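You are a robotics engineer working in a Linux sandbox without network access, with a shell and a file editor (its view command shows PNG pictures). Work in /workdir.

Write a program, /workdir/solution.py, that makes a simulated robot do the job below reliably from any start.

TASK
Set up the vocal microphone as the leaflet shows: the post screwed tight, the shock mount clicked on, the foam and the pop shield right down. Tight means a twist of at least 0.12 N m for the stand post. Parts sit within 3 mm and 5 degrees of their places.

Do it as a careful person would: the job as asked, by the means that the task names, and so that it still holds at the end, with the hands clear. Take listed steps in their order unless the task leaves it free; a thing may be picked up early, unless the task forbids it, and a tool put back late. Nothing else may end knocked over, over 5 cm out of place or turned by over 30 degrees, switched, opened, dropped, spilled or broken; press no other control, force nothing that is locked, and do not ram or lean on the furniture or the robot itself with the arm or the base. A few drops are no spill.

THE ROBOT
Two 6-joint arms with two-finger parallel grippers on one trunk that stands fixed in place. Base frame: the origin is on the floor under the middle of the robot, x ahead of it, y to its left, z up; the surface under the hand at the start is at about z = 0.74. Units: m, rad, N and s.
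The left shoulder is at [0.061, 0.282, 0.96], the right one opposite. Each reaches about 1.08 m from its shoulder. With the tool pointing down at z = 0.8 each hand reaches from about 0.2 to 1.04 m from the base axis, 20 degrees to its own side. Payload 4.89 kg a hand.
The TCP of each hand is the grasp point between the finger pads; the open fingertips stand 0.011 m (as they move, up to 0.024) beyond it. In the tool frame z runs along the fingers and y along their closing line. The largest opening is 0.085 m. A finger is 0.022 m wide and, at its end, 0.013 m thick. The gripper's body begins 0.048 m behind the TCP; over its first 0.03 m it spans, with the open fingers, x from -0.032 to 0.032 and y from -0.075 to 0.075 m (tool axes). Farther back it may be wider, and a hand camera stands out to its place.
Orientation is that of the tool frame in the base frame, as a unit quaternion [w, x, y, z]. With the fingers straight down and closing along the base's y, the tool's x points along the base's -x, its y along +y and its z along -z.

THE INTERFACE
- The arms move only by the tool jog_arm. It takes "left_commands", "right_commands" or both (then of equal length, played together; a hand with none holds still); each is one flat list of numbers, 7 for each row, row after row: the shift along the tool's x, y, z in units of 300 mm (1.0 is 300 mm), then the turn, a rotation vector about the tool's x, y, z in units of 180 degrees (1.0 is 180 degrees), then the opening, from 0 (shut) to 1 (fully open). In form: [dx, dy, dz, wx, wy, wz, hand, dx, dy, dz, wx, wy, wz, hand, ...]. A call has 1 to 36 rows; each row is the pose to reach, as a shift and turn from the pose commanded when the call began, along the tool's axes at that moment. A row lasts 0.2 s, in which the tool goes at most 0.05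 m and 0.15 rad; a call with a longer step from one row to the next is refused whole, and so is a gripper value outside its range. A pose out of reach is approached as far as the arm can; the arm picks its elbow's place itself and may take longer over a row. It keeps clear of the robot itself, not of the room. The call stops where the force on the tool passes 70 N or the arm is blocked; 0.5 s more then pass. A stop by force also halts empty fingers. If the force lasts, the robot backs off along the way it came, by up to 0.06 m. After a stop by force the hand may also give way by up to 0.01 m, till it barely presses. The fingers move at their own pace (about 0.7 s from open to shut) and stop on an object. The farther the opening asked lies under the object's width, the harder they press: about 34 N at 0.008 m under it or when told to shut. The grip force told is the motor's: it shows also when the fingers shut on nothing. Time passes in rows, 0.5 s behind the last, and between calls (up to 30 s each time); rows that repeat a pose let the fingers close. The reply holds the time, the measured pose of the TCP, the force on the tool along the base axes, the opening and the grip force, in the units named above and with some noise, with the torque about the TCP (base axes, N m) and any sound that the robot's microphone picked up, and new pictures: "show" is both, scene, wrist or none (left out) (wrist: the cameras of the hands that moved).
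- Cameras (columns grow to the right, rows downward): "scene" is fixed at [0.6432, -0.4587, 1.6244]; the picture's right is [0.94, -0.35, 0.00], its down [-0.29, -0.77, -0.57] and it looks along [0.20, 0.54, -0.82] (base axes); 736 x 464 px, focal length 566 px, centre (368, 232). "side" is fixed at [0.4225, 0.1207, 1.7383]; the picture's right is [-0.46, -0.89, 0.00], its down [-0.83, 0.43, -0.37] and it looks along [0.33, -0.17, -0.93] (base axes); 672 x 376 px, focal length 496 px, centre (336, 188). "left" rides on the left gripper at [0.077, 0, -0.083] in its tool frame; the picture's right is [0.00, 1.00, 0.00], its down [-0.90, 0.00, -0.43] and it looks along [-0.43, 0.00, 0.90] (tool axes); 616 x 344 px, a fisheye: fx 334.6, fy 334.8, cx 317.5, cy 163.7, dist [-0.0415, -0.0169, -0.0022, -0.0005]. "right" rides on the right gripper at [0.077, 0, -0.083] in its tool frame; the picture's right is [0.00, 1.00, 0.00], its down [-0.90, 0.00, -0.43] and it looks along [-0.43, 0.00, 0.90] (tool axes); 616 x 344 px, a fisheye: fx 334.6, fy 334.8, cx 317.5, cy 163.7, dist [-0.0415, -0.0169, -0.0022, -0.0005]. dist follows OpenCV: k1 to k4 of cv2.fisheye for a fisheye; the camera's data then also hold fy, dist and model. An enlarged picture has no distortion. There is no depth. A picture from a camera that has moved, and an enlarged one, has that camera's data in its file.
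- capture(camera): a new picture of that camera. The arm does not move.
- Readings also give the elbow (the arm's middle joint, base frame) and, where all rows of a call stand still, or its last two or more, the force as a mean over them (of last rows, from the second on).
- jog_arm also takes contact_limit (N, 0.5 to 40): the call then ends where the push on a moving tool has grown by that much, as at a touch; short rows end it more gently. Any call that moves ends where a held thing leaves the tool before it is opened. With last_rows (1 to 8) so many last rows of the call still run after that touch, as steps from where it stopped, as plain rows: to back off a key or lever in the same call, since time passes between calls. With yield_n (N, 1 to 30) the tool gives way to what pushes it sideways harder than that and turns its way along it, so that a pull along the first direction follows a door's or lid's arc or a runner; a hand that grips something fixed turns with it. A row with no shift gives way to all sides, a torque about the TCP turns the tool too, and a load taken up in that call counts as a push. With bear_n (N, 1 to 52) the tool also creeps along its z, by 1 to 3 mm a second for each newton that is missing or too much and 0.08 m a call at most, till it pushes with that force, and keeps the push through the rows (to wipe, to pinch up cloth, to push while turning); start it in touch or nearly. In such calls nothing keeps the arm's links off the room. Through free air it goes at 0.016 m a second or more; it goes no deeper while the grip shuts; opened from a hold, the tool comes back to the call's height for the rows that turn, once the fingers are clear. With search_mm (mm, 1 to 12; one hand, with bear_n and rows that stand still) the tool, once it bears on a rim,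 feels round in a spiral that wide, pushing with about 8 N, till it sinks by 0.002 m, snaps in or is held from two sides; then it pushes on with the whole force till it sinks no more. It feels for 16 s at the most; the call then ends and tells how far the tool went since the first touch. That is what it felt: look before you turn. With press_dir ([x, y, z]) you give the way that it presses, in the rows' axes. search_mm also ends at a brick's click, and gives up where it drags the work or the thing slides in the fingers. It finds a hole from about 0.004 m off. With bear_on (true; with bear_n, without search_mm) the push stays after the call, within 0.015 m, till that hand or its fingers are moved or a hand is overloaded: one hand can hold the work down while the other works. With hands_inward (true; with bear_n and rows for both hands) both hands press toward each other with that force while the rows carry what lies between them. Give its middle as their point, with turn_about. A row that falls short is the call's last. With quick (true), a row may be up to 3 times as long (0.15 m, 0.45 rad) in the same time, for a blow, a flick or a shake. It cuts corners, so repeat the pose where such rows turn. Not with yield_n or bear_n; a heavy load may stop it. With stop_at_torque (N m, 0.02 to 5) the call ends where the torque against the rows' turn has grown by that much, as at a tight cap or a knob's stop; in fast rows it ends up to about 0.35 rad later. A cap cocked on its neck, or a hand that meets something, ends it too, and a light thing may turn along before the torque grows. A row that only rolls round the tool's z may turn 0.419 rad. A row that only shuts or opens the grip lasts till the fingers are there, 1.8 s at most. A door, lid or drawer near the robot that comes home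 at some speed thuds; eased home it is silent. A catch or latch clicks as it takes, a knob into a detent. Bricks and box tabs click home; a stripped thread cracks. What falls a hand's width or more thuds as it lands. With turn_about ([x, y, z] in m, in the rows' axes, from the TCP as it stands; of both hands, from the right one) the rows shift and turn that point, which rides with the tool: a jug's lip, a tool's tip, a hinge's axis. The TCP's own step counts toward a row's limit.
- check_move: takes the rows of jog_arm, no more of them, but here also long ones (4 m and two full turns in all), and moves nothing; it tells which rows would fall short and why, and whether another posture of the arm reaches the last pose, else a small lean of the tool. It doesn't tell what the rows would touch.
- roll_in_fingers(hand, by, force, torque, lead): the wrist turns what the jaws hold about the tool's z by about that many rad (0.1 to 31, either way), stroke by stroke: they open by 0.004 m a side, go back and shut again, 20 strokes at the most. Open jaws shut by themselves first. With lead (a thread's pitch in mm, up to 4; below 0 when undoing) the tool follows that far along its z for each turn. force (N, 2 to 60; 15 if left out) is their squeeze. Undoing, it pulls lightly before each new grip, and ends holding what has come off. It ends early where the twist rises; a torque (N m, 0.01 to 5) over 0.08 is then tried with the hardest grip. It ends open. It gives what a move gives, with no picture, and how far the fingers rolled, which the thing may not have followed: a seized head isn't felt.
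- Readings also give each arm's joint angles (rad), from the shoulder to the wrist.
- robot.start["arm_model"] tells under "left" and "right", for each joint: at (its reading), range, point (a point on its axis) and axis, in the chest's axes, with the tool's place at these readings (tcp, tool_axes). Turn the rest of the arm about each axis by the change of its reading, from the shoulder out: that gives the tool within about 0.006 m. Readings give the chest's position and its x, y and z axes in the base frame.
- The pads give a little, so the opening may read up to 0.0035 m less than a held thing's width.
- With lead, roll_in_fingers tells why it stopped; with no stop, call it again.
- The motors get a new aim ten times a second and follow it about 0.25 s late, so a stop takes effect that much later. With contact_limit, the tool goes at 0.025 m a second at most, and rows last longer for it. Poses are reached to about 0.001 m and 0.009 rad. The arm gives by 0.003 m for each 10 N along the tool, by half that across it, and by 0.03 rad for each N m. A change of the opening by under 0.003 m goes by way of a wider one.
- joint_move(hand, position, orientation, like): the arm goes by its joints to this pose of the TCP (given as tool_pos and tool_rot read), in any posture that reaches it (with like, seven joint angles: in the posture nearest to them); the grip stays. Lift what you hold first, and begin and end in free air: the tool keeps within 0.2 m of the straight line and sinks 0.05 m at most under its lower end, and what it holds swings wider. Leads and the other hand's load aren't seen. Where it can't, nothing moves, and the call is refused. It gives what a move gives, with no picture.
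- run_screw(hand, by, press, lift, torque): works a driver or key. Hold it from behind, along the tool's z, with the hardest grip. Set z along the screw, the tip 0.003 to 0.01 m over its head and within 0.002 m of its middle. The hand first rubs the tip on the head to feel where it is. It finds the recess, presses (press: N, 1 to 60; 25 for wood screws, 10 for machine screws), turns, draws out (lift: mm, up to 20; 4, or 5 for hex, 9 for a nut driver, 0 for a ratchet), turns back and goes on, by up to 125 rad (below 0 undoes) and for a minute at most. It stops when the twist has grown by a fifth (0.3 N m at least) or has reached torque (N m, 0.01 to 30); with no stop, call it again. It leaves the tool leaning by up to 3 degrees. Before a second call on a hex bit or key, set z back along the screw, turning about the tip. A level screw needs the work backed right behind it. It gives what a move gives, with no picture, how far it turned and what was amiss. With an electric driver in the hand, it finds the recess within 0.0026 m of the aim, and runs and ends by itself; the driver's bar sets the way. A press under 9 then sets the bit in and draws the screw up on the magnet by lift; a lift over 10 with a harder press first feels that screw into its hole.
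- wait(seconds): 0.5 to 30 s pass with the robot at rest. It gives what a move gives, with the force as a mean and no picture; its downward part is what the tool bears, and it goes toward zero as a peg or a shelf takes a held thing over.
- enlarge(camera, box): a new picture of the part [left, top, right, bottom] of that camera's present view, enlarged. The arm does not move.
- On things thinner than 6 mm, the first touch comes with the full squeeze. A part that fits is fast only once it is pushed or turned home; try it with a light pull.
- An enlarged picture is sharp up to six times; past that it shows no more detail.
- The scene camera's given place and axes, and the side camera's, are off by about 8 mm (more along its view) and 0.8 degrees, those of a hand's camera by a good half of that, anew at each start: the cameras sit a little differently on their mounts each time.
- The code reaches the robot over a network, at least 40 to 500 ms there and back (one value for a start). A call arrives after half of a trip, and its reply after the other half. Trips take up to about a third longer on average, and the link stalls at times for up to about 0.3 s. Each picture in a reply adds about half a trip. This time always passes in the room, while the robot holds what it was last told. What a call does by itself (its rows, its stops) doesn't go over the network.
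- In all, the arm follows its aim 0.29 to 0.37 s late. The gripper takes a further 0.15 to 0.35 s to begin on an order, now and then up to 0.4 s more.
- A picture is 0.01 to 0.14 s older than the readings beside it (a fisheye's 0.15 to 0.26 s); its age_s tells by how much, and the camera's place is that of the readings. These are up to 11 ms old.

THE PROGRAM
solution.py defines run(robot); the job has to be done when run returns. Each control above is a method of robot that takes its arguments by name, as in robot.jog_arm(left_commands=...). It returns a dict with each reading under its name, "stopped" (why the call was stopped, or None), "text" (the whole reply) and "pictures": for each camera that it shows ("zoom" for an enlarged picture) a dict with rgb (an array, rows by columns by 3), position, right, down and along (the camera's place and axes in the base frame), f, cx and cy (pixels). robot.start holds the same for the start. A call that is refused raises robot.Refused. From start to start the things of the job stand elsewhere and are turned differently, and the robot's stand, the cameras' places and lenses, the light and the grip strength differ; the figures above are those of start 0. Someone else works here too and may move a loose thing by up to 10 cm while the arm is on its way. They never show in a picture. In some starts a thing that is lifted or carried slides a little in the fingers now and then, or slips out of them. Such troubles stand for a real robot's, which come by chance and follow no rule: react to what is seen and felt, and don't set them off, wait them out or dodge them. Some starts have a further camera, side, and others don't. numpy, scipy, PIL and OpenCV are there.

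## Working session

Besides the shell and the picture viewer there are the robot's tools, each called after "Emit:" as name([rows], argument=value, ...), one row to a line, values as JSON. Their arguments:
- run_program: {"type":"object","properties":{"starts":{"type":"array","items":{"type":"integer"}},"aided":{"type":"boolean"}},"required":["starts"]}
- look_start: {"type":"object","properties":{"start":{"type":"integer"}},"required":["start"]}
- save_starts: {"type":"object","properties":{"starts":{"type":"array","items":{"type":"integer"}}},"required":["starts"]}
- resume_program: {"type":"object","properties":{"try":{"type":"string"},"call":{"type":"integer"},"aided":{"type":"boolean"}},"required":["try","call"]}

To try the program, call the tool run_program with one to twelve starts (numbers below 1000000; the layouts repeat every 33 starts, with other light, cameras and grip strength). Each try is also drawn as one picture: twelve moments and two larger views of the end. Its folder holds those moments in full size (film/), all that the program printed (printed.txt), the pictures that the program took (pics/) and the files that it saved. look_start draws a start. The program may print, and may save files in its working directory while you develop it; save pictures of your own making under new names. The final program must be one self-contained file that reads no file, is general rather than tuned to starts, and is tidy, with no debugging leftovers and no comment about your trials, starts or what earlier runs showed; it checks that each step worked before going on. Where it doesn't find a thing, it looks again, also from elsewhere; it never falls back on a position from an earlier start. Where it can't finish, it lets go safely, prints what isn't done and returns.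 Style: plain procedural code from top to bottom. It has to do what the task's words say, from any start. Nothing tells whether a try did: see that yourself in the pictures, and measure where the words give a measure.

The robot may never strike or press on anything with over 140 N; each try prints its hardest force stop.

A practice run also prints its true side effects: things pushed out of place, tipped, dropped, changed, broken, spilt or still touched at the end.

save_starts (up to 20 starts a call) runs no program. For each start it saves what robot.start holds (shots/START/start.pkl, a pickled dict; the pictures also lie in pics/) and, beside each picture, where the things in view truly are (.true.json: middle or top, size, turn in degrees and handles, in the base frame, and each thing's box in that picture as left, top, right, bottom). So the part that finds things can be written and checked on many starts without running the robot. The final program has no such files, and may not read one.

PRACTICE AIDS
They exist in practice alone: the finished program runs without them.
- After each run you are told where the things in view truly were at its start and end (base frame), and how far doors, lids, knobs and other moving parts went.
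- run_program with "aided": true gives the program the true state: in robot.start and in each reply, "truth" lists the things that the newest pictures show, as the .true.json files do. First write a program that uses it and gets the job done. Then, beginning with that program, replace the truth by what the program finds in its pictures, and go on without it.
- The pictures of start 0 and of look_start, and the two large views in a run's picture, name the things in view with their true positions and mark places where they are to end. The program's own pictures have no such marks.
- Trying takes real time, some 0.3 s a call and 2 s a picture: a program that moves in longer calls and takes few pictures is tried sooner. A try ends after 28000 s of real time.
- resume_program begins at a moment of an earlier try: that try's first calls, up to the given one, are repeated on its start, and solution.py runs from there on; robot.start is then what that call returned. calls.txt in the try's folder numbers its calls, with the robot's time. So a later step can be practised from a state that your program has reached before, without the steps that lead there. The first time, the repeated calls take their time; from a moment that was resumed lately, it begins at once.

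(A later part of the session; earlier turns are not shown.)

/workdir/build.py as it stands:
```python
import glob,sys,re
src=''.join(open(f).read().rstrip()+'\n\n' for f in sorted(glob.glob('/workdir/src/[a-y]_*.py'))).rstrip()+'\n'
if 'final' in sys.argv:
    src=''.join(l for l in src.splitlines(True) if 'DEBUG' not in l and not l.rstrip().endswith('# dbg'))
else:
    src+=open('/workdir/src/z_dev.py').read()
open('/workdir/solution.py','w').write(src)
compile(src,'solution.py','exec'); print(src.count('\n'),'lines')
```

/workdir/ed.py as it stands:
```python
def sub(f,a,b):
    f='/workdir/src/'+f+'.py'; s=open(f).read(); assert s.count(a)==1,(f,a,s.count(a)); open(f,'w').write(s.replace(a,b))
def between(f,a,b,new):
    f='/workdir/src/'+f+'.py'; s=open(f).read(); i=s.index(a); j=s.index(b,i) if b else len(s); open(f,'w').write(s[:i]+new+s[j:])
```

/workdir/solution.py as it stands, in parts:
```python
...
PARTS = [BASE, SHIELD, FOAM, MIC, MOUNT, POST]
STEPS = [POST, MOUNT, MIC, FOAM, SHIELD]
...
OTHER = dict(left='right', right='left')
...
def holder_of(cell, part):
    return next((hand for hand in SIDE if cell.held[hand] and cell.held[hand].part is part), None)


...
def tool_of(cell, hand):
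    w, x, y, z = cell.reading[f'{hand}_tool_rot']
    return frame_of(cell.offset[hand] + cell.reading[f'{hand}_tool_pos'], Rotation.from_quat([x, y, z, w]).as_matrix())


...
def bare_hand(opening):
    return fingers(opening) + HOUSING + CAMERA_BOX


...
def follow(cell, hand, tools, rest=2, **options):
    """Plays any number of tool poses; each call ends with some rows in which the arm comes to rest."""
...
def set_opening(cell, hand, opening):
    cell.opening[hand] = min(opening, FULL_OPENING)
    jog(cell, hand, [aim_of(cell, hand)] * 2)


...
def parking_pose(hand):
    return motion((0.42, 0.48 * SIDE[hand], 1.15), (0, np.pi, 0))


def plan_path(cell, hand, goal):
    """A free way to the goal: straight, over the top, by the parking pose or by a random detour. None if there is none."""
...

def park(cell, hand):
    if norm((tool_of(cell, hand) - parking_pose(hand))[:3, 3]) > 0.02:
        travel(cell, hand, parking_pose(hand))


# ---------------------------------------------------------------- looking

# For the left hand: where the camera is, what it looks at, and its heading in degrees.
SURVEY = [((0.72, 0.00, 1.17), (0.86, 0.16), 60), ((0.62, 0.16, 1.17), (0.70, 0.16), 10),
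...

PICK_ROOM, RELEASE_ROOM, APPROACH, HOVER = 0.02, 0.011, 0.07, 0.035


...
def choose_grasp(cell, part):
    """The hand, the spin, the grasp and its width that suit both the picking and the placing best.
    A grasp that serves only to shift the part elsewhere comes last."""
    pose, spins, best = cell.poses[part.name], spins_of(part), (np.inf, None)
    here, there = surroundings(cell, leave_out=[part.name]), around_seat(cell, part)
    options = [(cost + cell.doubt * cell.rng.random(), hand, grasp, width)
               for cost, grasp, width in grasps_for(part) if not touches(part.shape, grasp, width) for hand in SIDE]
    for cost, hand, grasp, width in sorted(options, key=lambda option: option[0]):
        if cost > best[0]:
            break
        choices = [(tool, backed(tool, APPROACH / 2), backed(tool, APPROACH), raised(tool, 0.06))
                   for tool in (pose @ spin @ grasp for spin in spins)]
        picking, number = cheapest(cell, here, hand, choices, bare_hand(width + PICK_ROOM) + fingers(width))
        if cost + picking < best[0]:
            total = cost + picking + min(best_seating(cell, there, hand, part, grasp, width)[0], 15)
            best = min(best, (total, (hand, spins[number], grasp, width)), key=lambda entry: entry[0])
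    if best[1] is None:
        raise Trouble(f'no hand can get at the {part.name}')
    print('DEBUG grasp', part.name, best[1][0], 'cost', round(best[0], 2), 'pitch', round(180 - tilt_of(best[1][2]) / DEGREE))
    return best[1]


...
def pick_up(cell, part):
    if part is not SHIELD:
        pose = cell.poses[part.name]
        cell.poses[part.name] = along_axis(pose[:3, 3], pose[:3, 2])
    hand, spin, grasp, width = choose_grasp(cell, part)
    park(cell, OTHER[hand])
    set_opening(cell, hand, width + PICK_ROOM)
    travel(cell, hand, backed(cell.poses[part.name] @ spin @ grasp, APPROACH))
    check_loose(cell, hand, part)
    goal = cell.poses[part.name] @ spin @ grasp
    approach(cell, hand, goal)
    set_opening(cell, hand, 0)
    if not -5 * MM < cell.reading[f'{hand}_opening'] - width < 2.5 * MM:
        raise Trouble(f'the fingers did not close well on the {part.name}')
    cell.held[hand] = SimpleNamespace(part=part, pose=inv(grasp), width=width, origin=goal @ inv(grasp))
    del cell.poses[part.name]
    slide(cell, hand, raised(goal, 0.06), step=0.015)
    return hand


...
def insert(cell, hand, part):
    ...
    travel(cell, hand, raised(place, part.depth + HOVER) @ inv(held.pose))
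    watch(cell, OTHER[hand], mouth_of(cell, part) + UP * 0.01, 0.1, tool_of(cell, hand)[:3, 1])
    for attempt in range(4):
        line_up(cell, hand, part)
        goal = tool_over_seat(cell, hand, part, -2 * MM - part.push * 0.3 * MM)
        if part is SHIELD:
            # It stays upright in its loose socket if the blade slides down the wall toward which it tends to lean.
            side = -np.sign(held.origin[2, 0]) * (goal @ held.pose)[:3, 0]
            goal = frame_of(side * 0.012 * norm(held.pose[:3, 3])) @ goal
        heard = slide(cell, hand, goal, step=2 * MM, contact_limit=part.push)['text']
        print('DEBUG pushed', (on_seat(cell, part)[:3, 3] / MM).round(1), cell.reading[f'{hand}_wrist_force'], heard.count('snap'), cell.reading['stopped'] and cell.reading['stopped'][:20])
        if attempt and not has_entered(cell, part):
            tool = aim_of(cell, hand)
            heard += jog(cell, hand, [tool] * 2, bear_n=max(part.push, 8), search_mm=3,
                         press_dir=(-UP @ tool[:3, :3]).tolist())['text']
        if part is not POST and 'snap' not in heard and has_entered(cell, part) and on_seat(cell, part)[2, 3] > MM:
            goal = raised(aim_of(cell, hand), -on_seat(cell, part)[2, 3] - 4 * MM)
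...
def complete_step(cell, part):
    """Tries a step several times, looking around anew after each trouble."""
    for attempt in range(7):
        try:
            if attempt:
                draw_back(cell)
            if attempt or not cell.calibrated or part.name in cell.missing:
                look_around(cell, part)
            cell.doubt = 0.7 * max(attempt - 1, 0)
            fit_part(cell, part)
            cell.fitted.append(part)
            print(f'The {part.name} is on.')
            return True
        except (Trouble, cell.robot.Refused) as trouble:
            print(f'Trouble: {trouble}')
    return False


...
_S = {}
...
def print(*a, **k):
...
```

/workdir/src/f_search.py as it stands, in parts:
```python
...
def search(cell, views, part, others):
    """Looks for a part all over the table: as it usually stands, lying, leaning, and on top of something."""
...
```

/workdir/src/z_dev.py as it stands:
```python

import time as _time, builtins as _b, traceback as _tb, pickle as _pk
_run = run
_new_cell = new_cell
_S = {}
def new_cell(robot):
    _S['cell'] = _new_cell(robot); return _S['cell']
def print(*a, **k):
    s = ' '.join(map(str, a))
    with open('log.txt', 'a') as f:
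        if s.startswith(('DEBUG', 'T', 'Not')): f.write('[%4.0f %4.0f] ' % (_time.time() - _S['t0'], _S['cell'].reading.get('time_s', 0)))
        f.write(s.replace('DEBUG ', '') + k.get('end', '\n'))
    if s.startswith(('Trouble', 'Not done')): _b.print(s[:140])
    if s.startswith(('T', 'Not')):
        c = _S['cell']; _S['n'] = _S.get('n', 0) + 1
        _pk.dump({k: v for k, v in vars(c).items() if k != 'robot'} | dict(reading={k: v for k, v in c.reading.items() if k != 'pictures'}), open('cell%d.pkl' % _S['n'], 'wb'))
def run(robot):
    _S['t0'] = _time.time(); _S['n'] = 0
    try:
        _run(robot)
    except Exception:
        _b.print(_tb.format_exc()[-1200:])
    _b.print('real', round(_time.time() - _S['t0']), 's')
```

```bash
cd /workdir && cat > t4.py <<'EOF'
from ed import *
sub('k_mate','side * 0.012 * norm','side * 0.01 * norm')
sub('j_grasp','PICK_ROOM, RELEASE_ROOM, APPROACH, HOVER = 0.02, 0.011, 0.07, 0.035\n','''RELEASE_ROOM, APPROACH, HOVER = 0.011, 0.07, 0.035


def pick_opening(width):
    return width + min(0.02, 1.5 * width)
''')
sub('j_grasp','bare_hand(width + PICK_ROOM)','bare_hand(pick_opening(width))')
sub('j_grasp','set_opening(cell, hand, width + PICK_ROOM)','set_opening(cell, hand, pick_opening(width))')
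between('h_move','def park(',None,'''def park(cell, hand):
    """Takes a hand out of the way; the other one goes first where it leaves no way free."""
    if norm((tool_of(cell, hand) - parking_pose(hand))[:3, 3]) > 0.02:
        path = plan_path(cell, hand, parking_pose(hand))
        if path is None:
            travel(cell, OTHER[hand], parking_pose(OTHER[hand]))
        travel(cell, hand, parking_pose(hand), path)
''')
sub('m_run','for attempt in range(7):','for attempt in range(9):')
EOF
python t4.py && cat > faults.py <<'EOF'

import os as _os
_start = int(_os.getcwd().split('start')[-1]); _frng = np.random.default_rng(_start)
_todo = {p.name: _frng.uniform(0.0, 0.8) for p in STEPS if p.name in _DROP.get(_start, _DROP.get('all', ()))}
_travel = travel
def travel(cell, hand, goal, path=None):
    held = cell.held[hand]
    if held and held.part.name in _todo:
        path = path or plan_path(cell, hand, goal)
        if path:
            k = int(_todo.pop(held.part.name) * len(path))
            if k: follow(cell, hand, path[:k])
            print('DEBUG DROP', held.part.name, tool_of(cell, hand)[:3, 3].round(3)); _S['dropped'] = held.part.name
            cell.robot.jog_arm(**{hand + '_commands': ([0] * 6 + [min(1, (held.width + 0.025) / 0.085)]) * 2})
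            path = path[k:k + 2]; goal = path[-1]
    _travel(cell, hand, goal, path)
_NAMES = {'stand post': 'post', 'shock mount': 'shock mount', 'vocal microphone': 'microphone', 'foam windscreen': 'foam', 'pop shield': 'pop shield', 'round stand base': 'base'}
class _Proxy:
    def __init__(self, robot): self.robot = robot; self.last = {}
    def __getattr__(self, n): return getattr(self.robot, n)
    def enlarge(self, **k):
        r = self.robot.enlarge(**k); T = r.get('truth') or []
        for t in (T.get('things', []) if isinstance(T, dict) else T):
            n = _NAMES.get(t['name'])
            if n:
                v = (np.array(t['centre']), t['yaw'], t['tilt']); o = self.last.get(n)
                if o is None or norm(o[0] - v[0]) > 0.03 and not holder_of(_S['cell'], {p.name: p for p in PARTS}[n]) or n == 'post' and o[1] != v[1]:
                    self.last[n] = v; print('DEBUG   TRUE', n, t['centre'], t['yaw'], t['tilt'])
        return r
_new_cell2 = new_cell
def new_cell(robot): return _new_cell2(_Proxy(robot))
EOF
python build.py && (echo "_DROP = {137: ['post', 'microphone'], 140: ['shock mount', 'foam'], 142: ['pop shield', 'post'], 147: ['microphone', 'shock mount'], 150: ['foam', 'pop shield'], 155: ['pop shield', 'shock mount']}"; cat faults.py) >> solution.py && python -c "compile(open('/workdir/solution.py').read(),'s','exec')"
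```

```text
1595 lines
```

Emit:
run_program(starts=[137,140,142,147,150,155], aided=true)

```text
start 137: the program ran to its end; ended at 2168 s after 660 calls; force stops 0; side effects: vm post on the floor; picture: runs/030_start137/film.png
truly, at the start (base frame, m): round stand base middle [0.694, 0.067, 0.769], turned 178.0 degrees; vocal microphone middle [0.896, 0.029, 0.814], turned 115.0 degrees; foam windscreen middle [0.899, 0.134, 0.786], turned -111.0 degrees; pop shield middle [0.845, 0.232, 0.864], turned -90.0 degrees; stand post middle [0.594, 0.017, 0.778], turned 158.0 degrees; shock mount middle [0.762, -0.117, 0.766], turned -101.0 degrees; synthesiser tuning knob middle [0.775, -0.237, 0.803], turned to -0.0 degrees (shut -135.0, open 135.0); synthesiser speed knob middle [0.775, -0.309, 0.803], turned to -0.0 degrees (shut -135.0, open 135.0); desk synthesiser middle [0.723, -0.345, 0.769], turned -90.0 degrees; synthesiser brightness knob middle [0.775, -0.381, 0.803], turned to -0.0 degrees (shut -135.0, open 135.0); synthesiser loudness knob middle [0.775, -0.453, 0.803], turned to -0.0 degrees (shut -135.0, open 135.0); purple patch plug middle [0.876, -0.257, 0.746], turned -90.0 degrees; purple patch plug middle [0.876, -0.223, 0.746], turned -90.0 degrees; yellow patch plug middle [0.876, -0.293, 0.746], turned -90.0 degrees; blue patch plug middle [0.876, -0.187, 0.746], turned -90.0 degrees; yellow patch plug middle [0.876, -0.327, 0.746], turned -90.0 degrees
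truly, at the end (base frame, m): round stand base middle [0.694, 0.067, 0.769], turned 178.0 degrees; vocal microphone middle [0.896, 0.029, 0.814], turned 115.0 degrees; foam windscreen middle [0.899, 0.134, 0.786], turned -111.0 degrees; pop shield middle [0.845, 0.232, 0.864], turned -90.0 degrees; stand post middle [0.74, -0.047, 0.01], turned 68.0 degrees; shock mount middle [0.762, -0.117, 0.766], turned -101.0 degrees
truly, parts that move: synthesiser tuning knob turns from -135 (shut) to 135 (open) degrees: -0 at the start, -0 to -0 on the way, -0 at the end; synthesiser speed knob turns from -135 (shut) to 135 (open) degrees: -0 at the start, -0 to -0 on the way, -0 at the end; synthesiser brightness knob turns from -135 (shut) to 135 (open) degrees: -0 at the start, -0 to -0 on the way, -0 at the end; synthesiser loudness knob turns from -135 (shut) to 135 (open) degrees: -0 at the start, -0 to -0 on the way, -0 at the end
Trouble: the post has slipped out of the fingers
Trouble: no hand can get at the post
Trouble: could not find the post
Trouble: no hand can get at the post
Trouble: no hand can get at the post
Trouble: no hand can get at the post
Trouble: no hand can get at the post
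Trouble: no hand can get at the post
Trouble: no hand can get at the post
Not done: post, shock mount, microphone, foam, pop shield
real 4886 s

start 140: the program ran to its end; ended at 851 s after 292 calls; force stops 0; side effects: none; picture: runs/030_start140/film.png
truly, at the start (base frame, m): round stand base middle [0.681, 0.123, 0.769], turned 176.0 degrees; vocal microphone middle [0.898, -0.03, 0.814], turned 56.0 degrees; foam windscreen middle [0.877, 0.166, 0.786], turned -14.0 degrees; pop shield middle [0.807, 0.265, 0.864], turned -92.0 degrees; stand post middle [0.666, 0.025, 0.79], turned 75.0 degrees; shock mount middle [0.748, -0.097, 0.766], turned -113.0 degrees; synthesiser tuning knob middle [0.725, -0.237, 0.803], turned to -0.0 degrees (shut -135.0, open 135.0); synthesiser speed knob middle [0.725, -0.309, 0.803], turned to -0.0 degrees (shut -135.0, open 135.0); desk synthesiser middle [0.673, -0.345, 0.769], turned -90.0 degrees; synthesiser brightness knob middle [0.725, -0.381, 0.803], turned to -0.0 degrees (shut -135.0, open 135.0); red t-shirt middle [0.687, 0.771, 0.774]; synthesiser loudness knob middle [0.725, -0.453, 0.803], turned to -0.0 degrees (shut -135.0, open 135.0); blue patch plug middle [0.826, -0.187, 0.746], turned -90.0 degrees; blue patch plug middle [0.826, -0.153, 0.746], turned -90.0 degrees; purple patch plug middle [0.826, -0.223, 0.746], turned -90.0 degrees; purple patch plug middle [0.826, -0.257, 0.746], turned -90.0 degrees
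truly, at the end (base frame, m): round stand base middle [0.682, 0.123, 0.769], turned 176.0 degrees; vocal microphone middle [0.682, 0.123, 0.92], turned 66.0 degrees; foam windscreen middle [0.681, 0.123, 0.962], turned 125.0 degrees; pop shield middle [0.741, 0.118, 0.88], turned 176.0 degrees; stand post middle [0.682, 0.123, 0.811], turned 169.0 degrees; shock mount middle [0.682, 0.123, 0.859], turned 109.0 degrees
truly, parts that move: synthesiser tuning knob turns from -135 (shut) to 135 (open) degrees: -0 at the start, -0 to -0 on the way, -0 at the end; synthesiser speed knob turns from -135 (shut) to 135 (open) degrees: -0 at the start, -0 to -0 on the way, -0 at the end; synthesiser brightness knob turns from -135 (shut) to 135 (open) degrees: -0 at the start, -0 to -0 on the way, -0 at the end; synthesiser loudness knob turns from -135 (shut) to 135 (open) degrees: -0 at the start, -0 to -0 on the way, -0 at the end
Trouble: the shock mount has slipped out of the fingers
Trouble: the foam has slipped out of the fingers
real 945 s

start 142: the program ran to its end; ended at 1253 s after 497 calls; force stops 0; side effects: none; picture: runs/030_start142/film.png
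truly, at the start (base frame, m): round stand base middle [0.672, 0.02, 0.769], turned 164.0 degrees; vocal microphone middle [0.907, -0.241, 0.814], turned 176.0 degrees; foam windscreen middle [0.83, 0.143, 0.774], turned -24.0 degrees; pop shield middle [0.837, 0.051, 0.864], turned -90.0 degrees; stand post middle [0.731, -0.175, 0.79], turned -38.0 degrees; shock mount middle [0.816, -0.263, 0.778], turned 171.0 degrees; microphone work board middle [0.778, -0.096, 0.757], turned -90.0 degrees; synthesiser tuning knob middle [0.775, -0.437, 0.803], turned to -0.0 degrees (shut -135.0, open 135.0); blue patch plug middle [0.876, -0.353, 0.746], turned -90.0 degrees; blue patch plug middle [0.876, -0.387, 0.746], turned -90.0 degrees; synthesiser speed knob middle [0.775, -0.509, 0.803], turned to -0.0 degrees (shut -135.0, open 135.0); purple patch plug middle [0.876, -0.423, 0.746], turned -90.0 degrees; purple patch plug middle [0.876, -0.457, 0.746], turned -90.0 degrees; desk synthesiser middle [0.723, -0.545, 0.769], turned -90.0 degrees; yellow patch plug middle [0.876, -0.493, 0.746], turned -90.0 degrees; synthesiser brightness knob middle [0.775, -0.581, 0.803], turned to -0.0 degrees (shut -135.0, open 135.0)
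truly, at the end (base frame, m): round stand base middle [0.672, 0.02, 0.769], turned 163.0 degrees; vocal microphone middle [0.672, 0.02, 0.92], turned -156.0 degrees; foam windscreen middle [0.672, 0.02, 0.962], turned 49.0 degrees; pop shield middle [0.76, 0.201, 0.746], turned -69.0 degrees; stand post middle [0.672, 0.02, 0.811], turned -29.0 degrees; shock mount middle [0.672, 0.02, 0.859], turned -151.0 degrees
truly, parts that move: synthesiser tuning knob turns from -135 (shut) to 135 (open) degrees: -0 at the start, -0 to -0 on the way, -0 at the end; synthesiser speed knob turns from -135 (shut) to 135 (open) degrees: -0 at the start, -0 to -0 on the way, -0 at the end; synthesiser brightness knob turns from -135 (shut) to 135 (open) degrees: -0 at the start, -0 to -0 on the way, -0 at the end
Trouble: the post has slipped out of the fingers
Trouble: the right hand falls short of its goal: stopped in row 12 (right hand): the force on the tool changed by as much as was asked; the 
Trouble: the pop shield has slipped out of the fingers
Trouble: no hand can get at the pop shield
Trouble: no hand can get at the pop shield
Trouble: no hand can get at the pop shield
Trouble: no hand can get at the pop shield
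Trouble: no hand can get at the pop shield
Trouble: no hand can get at the pop shield
Trouble: no hand can get at the pop shield
Trouble: no hand can get at the pop shield
Not done: pop shield
real 1321 s

start 147: the program ran to its end; ended at 1211 s after 408 calls; force stops 0; side effects: none; picture: runs/030_start147/film.png
truly, at the start (base frame, m): round stand base middle [0.767, 0.127, 0.769], turned 104.0 degrees; vocal microphone middle [0.882, -0.071, 0.814], turned -35.0 degrees; foam windscreen middle [0.947, 0.036, 0.786], turned -164.0 degrees; pop shield middle [0.85, 0.251, 0.864], turned -90.0 degrees; stand post middle [0.667, -0.103, 0.778], turned -151.0 degrees; shock mount middle [0.769, -0.046, 0.778], turned -109.0 degrees; synthesiser tuning knob middle [0.775, -0.237, 0.803], turned to -0.0 degrees (shut -135.0, open 135.0); synthesiser speed knob middle [0.775, -0.309, 0.803], turned to -0.0 degrees (shut -135.0, open 135.0); desk synthesiser middle [0.723, -0.345, 0.769], turned -90.0 degrees; synthesiser brightness knob middle [0.775, -0.381, 0.803], turned to -0.0 degrees (shut -135.0, open 135.0); microphone work board middle [0.79, 0.105, 0.757], turned -90.0 degrees; synthesiser loudness knob middle [0.775, -0.453, 0.803], turned to -0.0 degrees (shut -135.0, open 135.0); blue patch plug middle [0.876, -0.187, 0.746], turned -90.0 degrees; blue patch plug middle [0.876, -0.153, 0.746], turned -90.0 degrees; purple patch plug middle [0.876, -0.223, 0.746], turned -90.0 degrees; purple patch plug middle [0.876, -0.257, 0.746], turned -90.0 degrees
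truly, at the end (base frame, m): round stand base middle [0.767, 0.126, 0.769], turned 104.0 degrees; vocal microphone middle [0.912, -0.021, 0.771], turned 49.0 degrees; foam windscreen middle [0.947, 0.035, 0.786], turned -164.0 degrees; pop shield middle [0.85, 0.252, 0.864], turned -90.0 degrees; stand post middle [0.767, 0.126, 0.811], turned -38.0 degrees; shock mount middle [0.767, 0.126, 0.859], turned 48.0 degrees
truly, parts that move: synthesiser tuning knob turns from -135 (shut) to 135 (open) degrees: -0 at the start, -0 to -0 on the way, -0 at the end; synthesiser speed knob turns from -135 (shut) to 135 (open) degrees: -0 at the start, -0 to -0 on the way, -0 at the end; synthesiser brightness knob turns from -135 (shut) to 135 (open) degrees: -0 at the start, -0 to -0 on the way, -0 at the end; synthesiser loudness knob turns from -135 (shut) to 135 (open) degrees: -0 at the start, -0 to -0 on the way, -0 at the end
Trouble: the shock mount has slipped out of the fingers
Trouble: the microphone has slipped out of the fingers
Trouble: no hand can get at the microphone
Trouble: no hand can get at the microphone
Trouble: no hand can get at the microphone
Trouble: no hand can get at the microphone
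Trouble: no hand can get at the microphone
Trouble: no hand can get at the microphone
Trouble: no hand can get at the microphone
Trouble: no hand can get at the microphone
Not done: microphone, foam, pop shield
real 1372 s

start 150: the program ran to its end; ended at 2457 s after 853 calls; force stops 0; side effects: vm shield on the floor; picture: runs/030_start150/film.png
truly, at the start (base frame, m): round stand base middle [0.636, 0.094, 0.769], turned 79.0 degrees; vocal microphone middle [0.891, -0.032, 0.814], turned 152.0 degrees; foam windscreen middle [0.887, 0.119, 0.786], turned -143.0 degrees; pop shield middle [0.788, 0.188, 0.864], turned -86.0 degrees; stand post middle [0.671, -0.213, 0.778], turned -51.0 degrees; shock mount middle [0.708, -0.112, 0.778], turned -21.0 degrees; synthesiser tuning knob middle [0.725, -0.337, 0.803], turned to -0.0 degrees (shut -135.0, open 135.0); synthesiser speed knob middle [0.725, -0.409, 0.803], turned to -0.0 degrees (shut -135.0, open 135.0); desk synthesiser middle [0.673, -0.445, 0.769], turned -90.0 degrees; synthesiser brightness knob middle [0.725, -0.481, 0.803], turned to -0.0 degrees (shut -135.0, open 135.0); blue patch plug middle [0.826, -0.287, 0.746], turned -90.0 degrees; blue patch plug middle [0.826, -0.253, 0.746], turned -90.0 degrees; purple patch plug middle [0.826, -0.323, 0.746], turned -90.0 degrees; purple patch plug middle [0.826, -0.357, 0.746], turned -90.0 degrees; yellow patch plug middle [0.826, -0.393, 0.746], turned -90.0 degrees; synthesiser loudness knob middle [0.725, -0.553, 0.803], turned to -0.0 degrees (shut -135.0, open 135.0)
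truly, at the end (base frame, m): round stand base middle [0.636, 0.093, 0.769], turned 79.0 degrees; vocal microphone middle [0.636, 0.093, 0.92], turned 171.0 degrees; foam windscreen middle [0.636, 0.092, 0.962], turned -151.0 degrees; pop shield middle [0.332, 0.074, 0.006], turned -79.0 degrees; stand post middle [0.636, 0.093, 0.811], turned -145.0 degrees; shock mount middle [0.636, 0.093, 0.859], turned 42.0 degrees
truly, parts that move: synthesiser tuning knob turns from -135 (shut) to 135 (open) degrees: -0 at the start, -0 to -0 on the way, -0 at the end; synthesiser speed knob turns from -135 (shut) to 135 (open) degrees: -0 at the start, -0 to -0 on the way, -0 at the end; synthesiser brightness knob turns from -135 (shut) to 135 (open) degrees: -0 at the start, -0 to -0 on the way, -0 at the end; synthesiser loudness knob turns from -135 (shut) to 135 (open) degrees: -0 at the start, -0 to -0 on the way, -0 at the end
Trouble: the foam has slipped out of the fingers
Trouble: the pop shield has slipped out of the fingers
Trouble: could not find the pop shield
Trouble: no hand can get at the pop shield
Trouble: could not find the pop shield
Trouble: could not find the pop shield
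Trouble: no hand can get at the pop shield
Trouble: no hand can get at the pop shield
Trouble: could not find the pop shield
Trouble: could not find the pop shield
Not done: pop shield
real 4399 s

start 155: the program ran to its end; ended at 2103 s after 735 calls; force stops 0; side effects: vm shield on the floor; picture: runs/030_start155/film.png
truly, at the start (base frame, m): round stand base middle [0.638, 0.094, 0.769], turned 77.0 degrees; vocal microphone middle [0.91, -0.021, 0.814], turned 88.0 degrees; foam windscreen middle [0.817, 0.302, 0.774], turned -74.0 degrees; pop shield middle [0.798, 0.233, 0.864], turned -90.0 degrees; stand post middle [0.659, -0.069, 0.79], turned -79.0 degrees; shock mount middle [0.777, -0.026, 0.778], turned -109.0 degrees; synthesiser tuning knob middle [0.725, -0.237, 0.803], turned to -0.0 degrees (shut -135.0, open 135.0); synthesiser speed knob middle [0.725, -0.309, 0.803], turned to -0.0 degrees (shut -135.0, open 135.0); desk synthesiser middle [0.673, -0.345, 0.769], turned -90.0 degrees; synthesiser brightness knob middle [0.725, -0.381, 0.803], turned to -0.0 degrees (shut -135.0, open 135.0); microphone work board middle [0.739, 0.086, 0.757], turned -90.0 degrees; blue patch plug middle [0.826, -0.153, 0.746], turned -90.0 degrees; blue patch plug middle [0.826, -0.187, 0.746], turned -90.0 degrees; purple patch plug middle [0.826, -0.223, 0.746], turned -90.0 degrees; purple patch plug middle [0.826, -0.257, 0.746], turned -90.0 degrees; synthesiser loudness knob middle [0.725, -0.453, 0.803], turned to -0.0 degrees (shut -135.0, open 135.0)
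truly, at the end (base frame, m): round stand base middle [0.639, 0.094, 0.769], turned 77.0 degrees; vocal microphone middle [0.638, 0.094, 0.92], turned 105.0 degrees; foam windscreen middle [0.637, 0.094, 0.962], turned -6.0 degrees; pop shield middle [0.408, 0.076, 0.006], turned 126.0 degrees; stand post middle [0.639, 0.094, 0.811], turned -15.0 degrees; shock mount middle [0.639, 0.094, 0.859], turned -20.0 degrees
truly, parts that move: synthesiser tuning knob turns from -135 (shut) to 135 (open) degrees: -0 at the start, -0 to -0 on the way, -0 at the end; synthesiser speed knob turns from -135 (shut) to 135 (open) degrees: -0 at the start, -0 to -0 on the way, -0 at the end; synthesiser brightness knob turns from -135 (shut) to 135 (open) degrees: -0 at the start, -0 to -0 on the way, -0 at the end; synthesiser loudness knob turns from -135 (shut) to 135 (open) degrees: -0 at the start, -0 to -0 on the way, -0 at the end
Trouble: the shock mount has slipped out of the fingers
Trouble: the pop shield has slipped out of the fingers
Trouble: could not find the pop shield
Trouble: could not find the pop shield
Trouble: no hand can get at the pop shield
Trouble: no hand can get at the pop shield
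Trouble: no hand can get at the pop shield
Trouble: could not find the pop shield
Trouble: could not find the pop shield
Trouble: could not find the pop shield
Not done: pop shield
real 3849 s
```

```bash
cd /workdir; for s in 137 140 142 147 150 155; do echo "== $s"; grep -E "DROP|TRUE post|twists" runs/030_start$s/log.txt | sed 's/.*\] *TRUE/TRUE/' | awk '/TRUE post/{l=$NF" "$(NF-1); printf "p%s ",$(NF-1); next}{print}' | cut -c1-200; echo; done; for s in 137 150 155; do echo "== $s"; grep -E "found (post|pop)" runs/030_start$s/log.txt | awk -v k=$([ $s = 137 ] && echo post || echo pop) '$0~k' | tail -12 | cut -c12-120; done
```

```text
== 137
p158.0 [ 193  119] DROP post [0.662 0.049 0.86 ]
p68.0 

== 140
p75.0 p161.0 p-9.0 [ 396  301] twists [0.13, 0.12, 0.11, 0.09, 0.06, 0.06, -0.01, 0.05, 0.11, 0.12, 0.12, 0.12, 0.14, 0.17, 0.13, 0.17, 0.16, 0.19, 0.24]
p169.0 [ 430  347] DROP shock mount [0.73  0.03  0.916]
[ 683  604] DROP foam [0.813 0.162 1.001]

== 142
p-38.0 [ 176  113] DROP post [ 0.73  -0.174  0.858]
p-49.0 p-34.0 p-153.0 [ 418  377] twists [0.15, 0.12, 0.15, 0.15, 0.13, 0.14, 0.14, 0.2, 0.15, 0.18, 0.18, 0.21]
p-29.0 [ 725  690] DROP pop shield [0.823 0.052 1.027]

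== 147
p-151.0 p-47.0 p127.0 [ 387  290] twists [0.13, 0.17, 0.14, 0.19, 0.18, 0.2, 0.21]
p-38.0 [ 431  349] DROP shock mount [0.775 0.059 0.903]
[ 625  544] DROP microphone [0.822 0.058 1.012]

== 150
p-51.0 p-153.0 p88.0 [ 327  255] twists [0.13, 0.1, 0.13, 0.06, 0.17, 0.18, 0.18, 0.18, 0.17, 0.16, 0.23]
p-145.0 [ 472  402] DROP foam [0.887 0.118 0.852]
[ 635  568] DROP pop shield [0.655 0.012 1.216]

== 155
p-79.0 p-18.0 p178.0 [ 350  248] twists [0.22, 0.15, 0.21, 0.24, 0.25, 0.22]
p-15.0 [ 379  285] DROP shock mount [ 0.758 -0.003  0.873]
[ 673  564] DROP pop shield [0.7   0.075 1.125]

== 137
 found post (array([ 1.1253, -0.1972,  0.7505]), 59) 0.41 557
 found post (array([ 1.1252, -0.2948,  0.7502]), 59) 0.39 895
 found post (array([ 0.6397, -0.2693,  0.7925]), 85) 0.45 1114
 found post (array([ 1.1245, -0.1952,  0.751 ]), 59) 0.41 555
 found post (array([ 1.1241, -0.2579,  0.7511]), 65) 0.4 959
 found post (array([ 0.6401, -0.2835,  0.7946]), 92) 0.45 863
 found post (array([ 1.1253, -0.1976,  0.7504]), 57) 0.42 556
 found post (array([ 1.1237, -0.1816,  0.7517]), 66) 0.37 1177
 found post (array([ 0.64  , -0.2695,  0.7928]), 87) 0.45 1118
 found post (array([ 1.1243, -0.1805,  0.7511]), 58) 0.41 565
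 found post (array([ 1.1245, -0.2954,  0.7509]), 60) 0.4 899
 found post (array([ 0.6405, -0.212 ,  0.7953]), 93) 0.45 1029
== 150
 found pop shield (array([ 1.0848, -0.5805,  0.7643]), 83) 0.39 1747
 found pop shield (array([ 1.0708, -0.4898,  0.7743]), 88) 0.36 2003
 found pop shield (array([ 1.0567, -0.4816,  0.777 ]), 89) 0.47 1078
 found pop shield (array([ 1.0586, -0.4803,  0.7806]), 89) 0.4 1101
 found pop shield (array([ 1.0735, -0.4921,  0.7757]), 94) 0.36 2574
 found pop shield (array([ 0.582 , -0.5834,  0.7941]), 92) 0.54 900
 found pop shield (array([ 1.0699, -0.4805,  0.7695]), 87) 0.46 1093
 found pop shield (array([ 1.0728, -0.4913,  0.7693]), 92) 0.39 2615
 found pop shield (array([ 1.0561, -0.5831,  0.7845]), 96) 0.44 1751
 found pop shield (array([ 1.184 , -0.4419,  0.6973]), 68) 0.42 1122
 found pop shield (array([ 1.0725, -0.4921,  0.7766]), 94) 0.37 2551
 found pop shield (array([ 1.0722, -0.4871,  0.7718]), 87) 0.38 2007
== 155
 found pop shield (array([ 1.055 , -0.3803,  0.7786]), 89) 0.47 1459
 found pop shield (array([ 1.054 , -0.3812,  0.7791]), 90) 0.47 1466
 found pop shield (array([ 1.065 , -0.3887,  0.7722]), 92) 0.47 1474
 found pop shield (array([ 1.0495, -0.3863,  0.782 ]), 95) 0.47 1479
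 found pop shield (array([ 1.0819, -0.3833,  0.7591]), 83) 0.35 3224
 found pop shield (array([ 0.5829, -0.2259,  0.7952]), 92) 0.43 1484
 found pop shield (array([ 1.0532, -0.3868,  0.7848]), 95) 0.46 1533
 found pop shield (array([ 1.0655, -0.3891,  0.7721]), 92) 0.41 3252
 found pop shield (array([ 0.5824, -0.2201,  0.7943]), 92) 0.41 1519
 found pop shield (array([ 1.0527, -0.3827,  0.7799]), 90) 0.46 1461
 found pop shield (array([ 1.0591, -0.4347,  0.7688]), 87) 0.4 2773
 found pop shield (array([ 0.5828, -0.2271,  0.7953]), 92) 0.42 1484
```

```bash
cd /workdir && for s in 142 147; do echo "== $s"; grep -E "DROP|Trouble" -n runs/030_start$s/log.txt | head -7 | cut -c1-120; tail -12 runs/030_start$s/log.txt | grep -E "found (pop|mic|foam)"|cut -c1-130; grep "TRUE" runs/030_start$s/log.txt | tail -2 | cut -c1-130; ls runs/030_start$s/*.pkl | wc -l; done; grep -B8 -A3 "falls short" runs/030_start142/log.txt | cut -c1-150
```

```text
== 142
17:[ 176  113] DROP post [ 0.73  -0.174  0.858]
18:[ 179  117] Trouble: the post has slipped out of the fingers
55:[ 449  412] Trouble: the right hand falls short of its goal: stopped in row 12 (right hand): the force on the tool ch
101:[ 725  690] DROP pop shield [0.823 0.052 1.027]
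102:[ 727  693] Trouble: the pop shield has slipped out of the fingers
106:[ 809  765] Trouble: no hand can get at the pop shield
109:[ 881  846] Trouble: no hand can get at the pop shield
[1102 1050] found pop shield (array([0.7996, 0.0959, 0.7476]), 91) 0.79 2752
[1169 1117] found pop shield (array([0.7997, 0.0958, 0.7476]), 91) 0.8 2766
[1245 1186] found pop shield (array([0.7997, 0.0959, 0.7474]), 91) 0.82 2761
[1320 1253] found pop shield (array([0.7997, 0.096 , 0.7475]), 91) 0.82 2753
[ 702  666]   TRUE foam [0.672, 0.02, 0.962] 49.0 0
[ 738  709]   TRUE pop shield [0.76, 0.201, 0.746] -69.0 91
16
== 147
41:[ 431  349] DROP shock mount [0.775 0.059 0.903]
42:[ 433  354] Trouble: the shock mount has slipped out of the fingers
66:[ 625  544] DROP microphone [0.822 0.058 1.012]
67:[ 628  548] Trouble: the microphone has slipped out of the fingers
73:[ 743  624] Trouble: no hand can get at the microphone
78:[ 824  720] Trouble: no hand can get at the microphone
83:[ 915  803] Trouble: no hand can get at the microphone
[1264 1132] found pop shield (array([0.8502, 0.2492, 0.7517]), 2) 0.89 1922
[1265 1132] found foam (array([0.9474, 0.0355, 0.752 ]), 0) 0.94 1009
[1268 1132] found microphone (array([0.8638, 0.0204, 0.7707]), 90) 0.85 1840
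[1363 1211] found pop shield (array([0.8505, 0.2496, 0.7519]), 2) 0.89 1903
[1363 1211] found foam (array([0.9473, 0.0354, 0.752 ]), 0) 0.94 1003
[1365 1211] found microphone (array([0.8637, 0.0203, 0.7708]), 90) 0.85 1853
[ 600  517]   TRUE shock mount [0.767, 0.126, 0.859] 48.0 0
[ 637  563]   TRUE microphone [0.912, -0.021, 0.771] 49.0 90
13
[ 418  377] twists [0.15, 0.12, 0.15, 0.15, 0.13, 0.14, 0.14, 0.2, 0.15, 0.18, 0.18, 0.21]
[ 418  377]  stroke 23.0 [-0.7, 0.1, 0.2] 0.0213 0.177
[ 425  388]   TRUE post [0.672, 0.02, 0.811] -29.0 0
[ 428  388]  stack [0.2 0.7 0. ] 0.73 367 inspect post [-0.1  0.1  0.4] 0.1 0.86
[ 428  388] The post is on.
[ 436  388] grasp shock mount right cost 1.1 pitch 0
[ 447  409] close shock mount [-0.2  0.1 -0. ] 0.84 124
   reach [ 0.9  0.7 25.4] [-4. -1. -2.]
[ 449  412] Trouble: the right hand falls short of its goal: stopped in row 12 (right hand): the force on the tool changed by as much as was asked; th
[ 457  428]   TRUE shock mount [0.815, -0.208, 0.778] 173.0 0
[ 505  484] found base (array([0.672 , 0.0202, 0.752 ]), 0) 0.81 2522
[ 507  484] found pop shield (array([0.8372, 0.0489, 0.752 ]), 2) 0.87 2695
```

```bash
cd /workdir && cat > t2.py <<'EOF'
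import re,glob,collections
import numpy as np
D=collections.defaultdict(list)
for f in glob.glob('runs/02[5-9]*/log.txt')+glob.glob('runs/030*/log.txt'):
    for l in open(f):
        m=re.search(r'found (.*) \(array.*, (\d+)\) (\S+) (\d+)',l)
        if m: D[m[1]].append((float(m[3]),int(m[4]),f.split('/')[1]))
for k,v in D.items():
    seen={}
    for s,n,r in sorted(v): seen.setdefault((r,s>0.56),(s,n,r[4:]))
    print(k,len(v),'max low',max([s for s,_,_ in v if s<0.56],default=None),sorted(x for x in seen.values() if x[0]>0.56)[:5])
EOF
python t2.py
```

```text
base 137 max low None [(0.65, 2446, 'start140'), (0.65, 4063, 'start155'), (0.67, 1471, 'start35'), (0.68, 1279, 'start33'), (0.68, 2559, 'start71')]
pop shield 130 max low 0.54 [(0.75, 1842, 'start140'), (0.75, 2276, 'start155'), (0.76, 2216, 'start49'), (0.77, 2368, 'start150'), (0.78, 1873, 'start45')]
foam 78 max low None [(0.79, 542, 'start36'), (0.82, 601, 'start155'), (0.87, 799, 'start33'), (0.89, 414, 'start35'), (0.89, 894, 'start140')]
microphone 76 max low None [(0.72, 1988, 'start155'), (0.77, 1362, 'start42'), (0.78, 1321, 'start55'), (0.78, 1658, 'start103'), (0.79, 1178, 'start57')]
shock mount 59 max low None [(0.69, 1483, 'start155'), (0.7, 1326, 'start140'), (0.72, 2224, 'start137'), (0.73, 1188, 'start91'), (0.73, 1370, 'start54')]
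post 50 max low 0.46 [(0.68, 580, 'start42'), (0.68, 801, 'start103'), (0.71, 557, 'start44'), (0.71, 801, 'start37'), (0.73, 523, 'start33')]
```

```bash
cd /workdir && ls && wc -l src/*.py && cat ed.py build.py && ls runs | tail -30
```

```text
__pycache__
build.py
cal7.npy
cell1.pkl
cell33.pkl
cell35.pkl
devlib.py
ed.py
faults.py
fit0.py
grid.py
grid1.pkl
grid17.pkl
kin.py
lab.py
lst.py
mk_test.py
mont.py
off.py
pics
pics.py
rect.py
rep.py
runs
shots
solution.py
src
start0
t.py
t2.py
t3.py
t4.py
test_shield.py
v
   94 src/a_head.py
  169 src/b_shapes.py
   75 src/c_arm.py
  139 src/d_see.py
   60 src/e_fit.py
  156 src/f_search.py
   68 src/g_clutter.py
  172 src/h_move.py
  134 src/i_look.py
  151 src/j_grasp.py
  241 src/k_mate.py
  104 src/m_run.py
   23 src/z_dev.py
 1586 total
def sub(f,a,b):
    f='/workdir/src/'+f+'.py'; s=open(f).read(); assert s.count(a)==1,(f,a,s.count(a)); open(f,'w').write(s.replace(a,b))
def between(f,a,b,new):
    f='/workdir/src/'+f+'.py'; s=open(f).read(); i=s.index(a); j=s.index(b,i) if b else len(s); open(f,'w').write(s[:i]+new+s[j:])
import glob,sys,re
src=''.join(open(f).read().rstrip()+'\n\n' for f in sorted(glob.glob('/workdir/src/[a-y]_*.py'))).rstrip()+'\n'
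if 'final' in sys.argv:
    src=''.join(l for l in src.splitlines(True) if 'DEBUG' not in l and not l.rstrip().endswith('# dbg'))
else:
    src+=open('/workdir/src/z_dev.py').read()
open('/workdir/solution.py','w').write(src)
compile(src,'solution.py','exec'); print(src.count('\n'),'lines')
026_start37
026_start47
026_start54
026_start55
026_start59
027_start38
027_start39
027_start41
027_start42
027_start43
027_start45
027_start46
027_start49
027_start57
027_start58
027_start70
027_start73
028_start103
028_start106
028_start71
028_start79
028_start82
028_start91
029_start71
030_start137
030_start140
030_start142
030_start147
030_start150
030_start155
```

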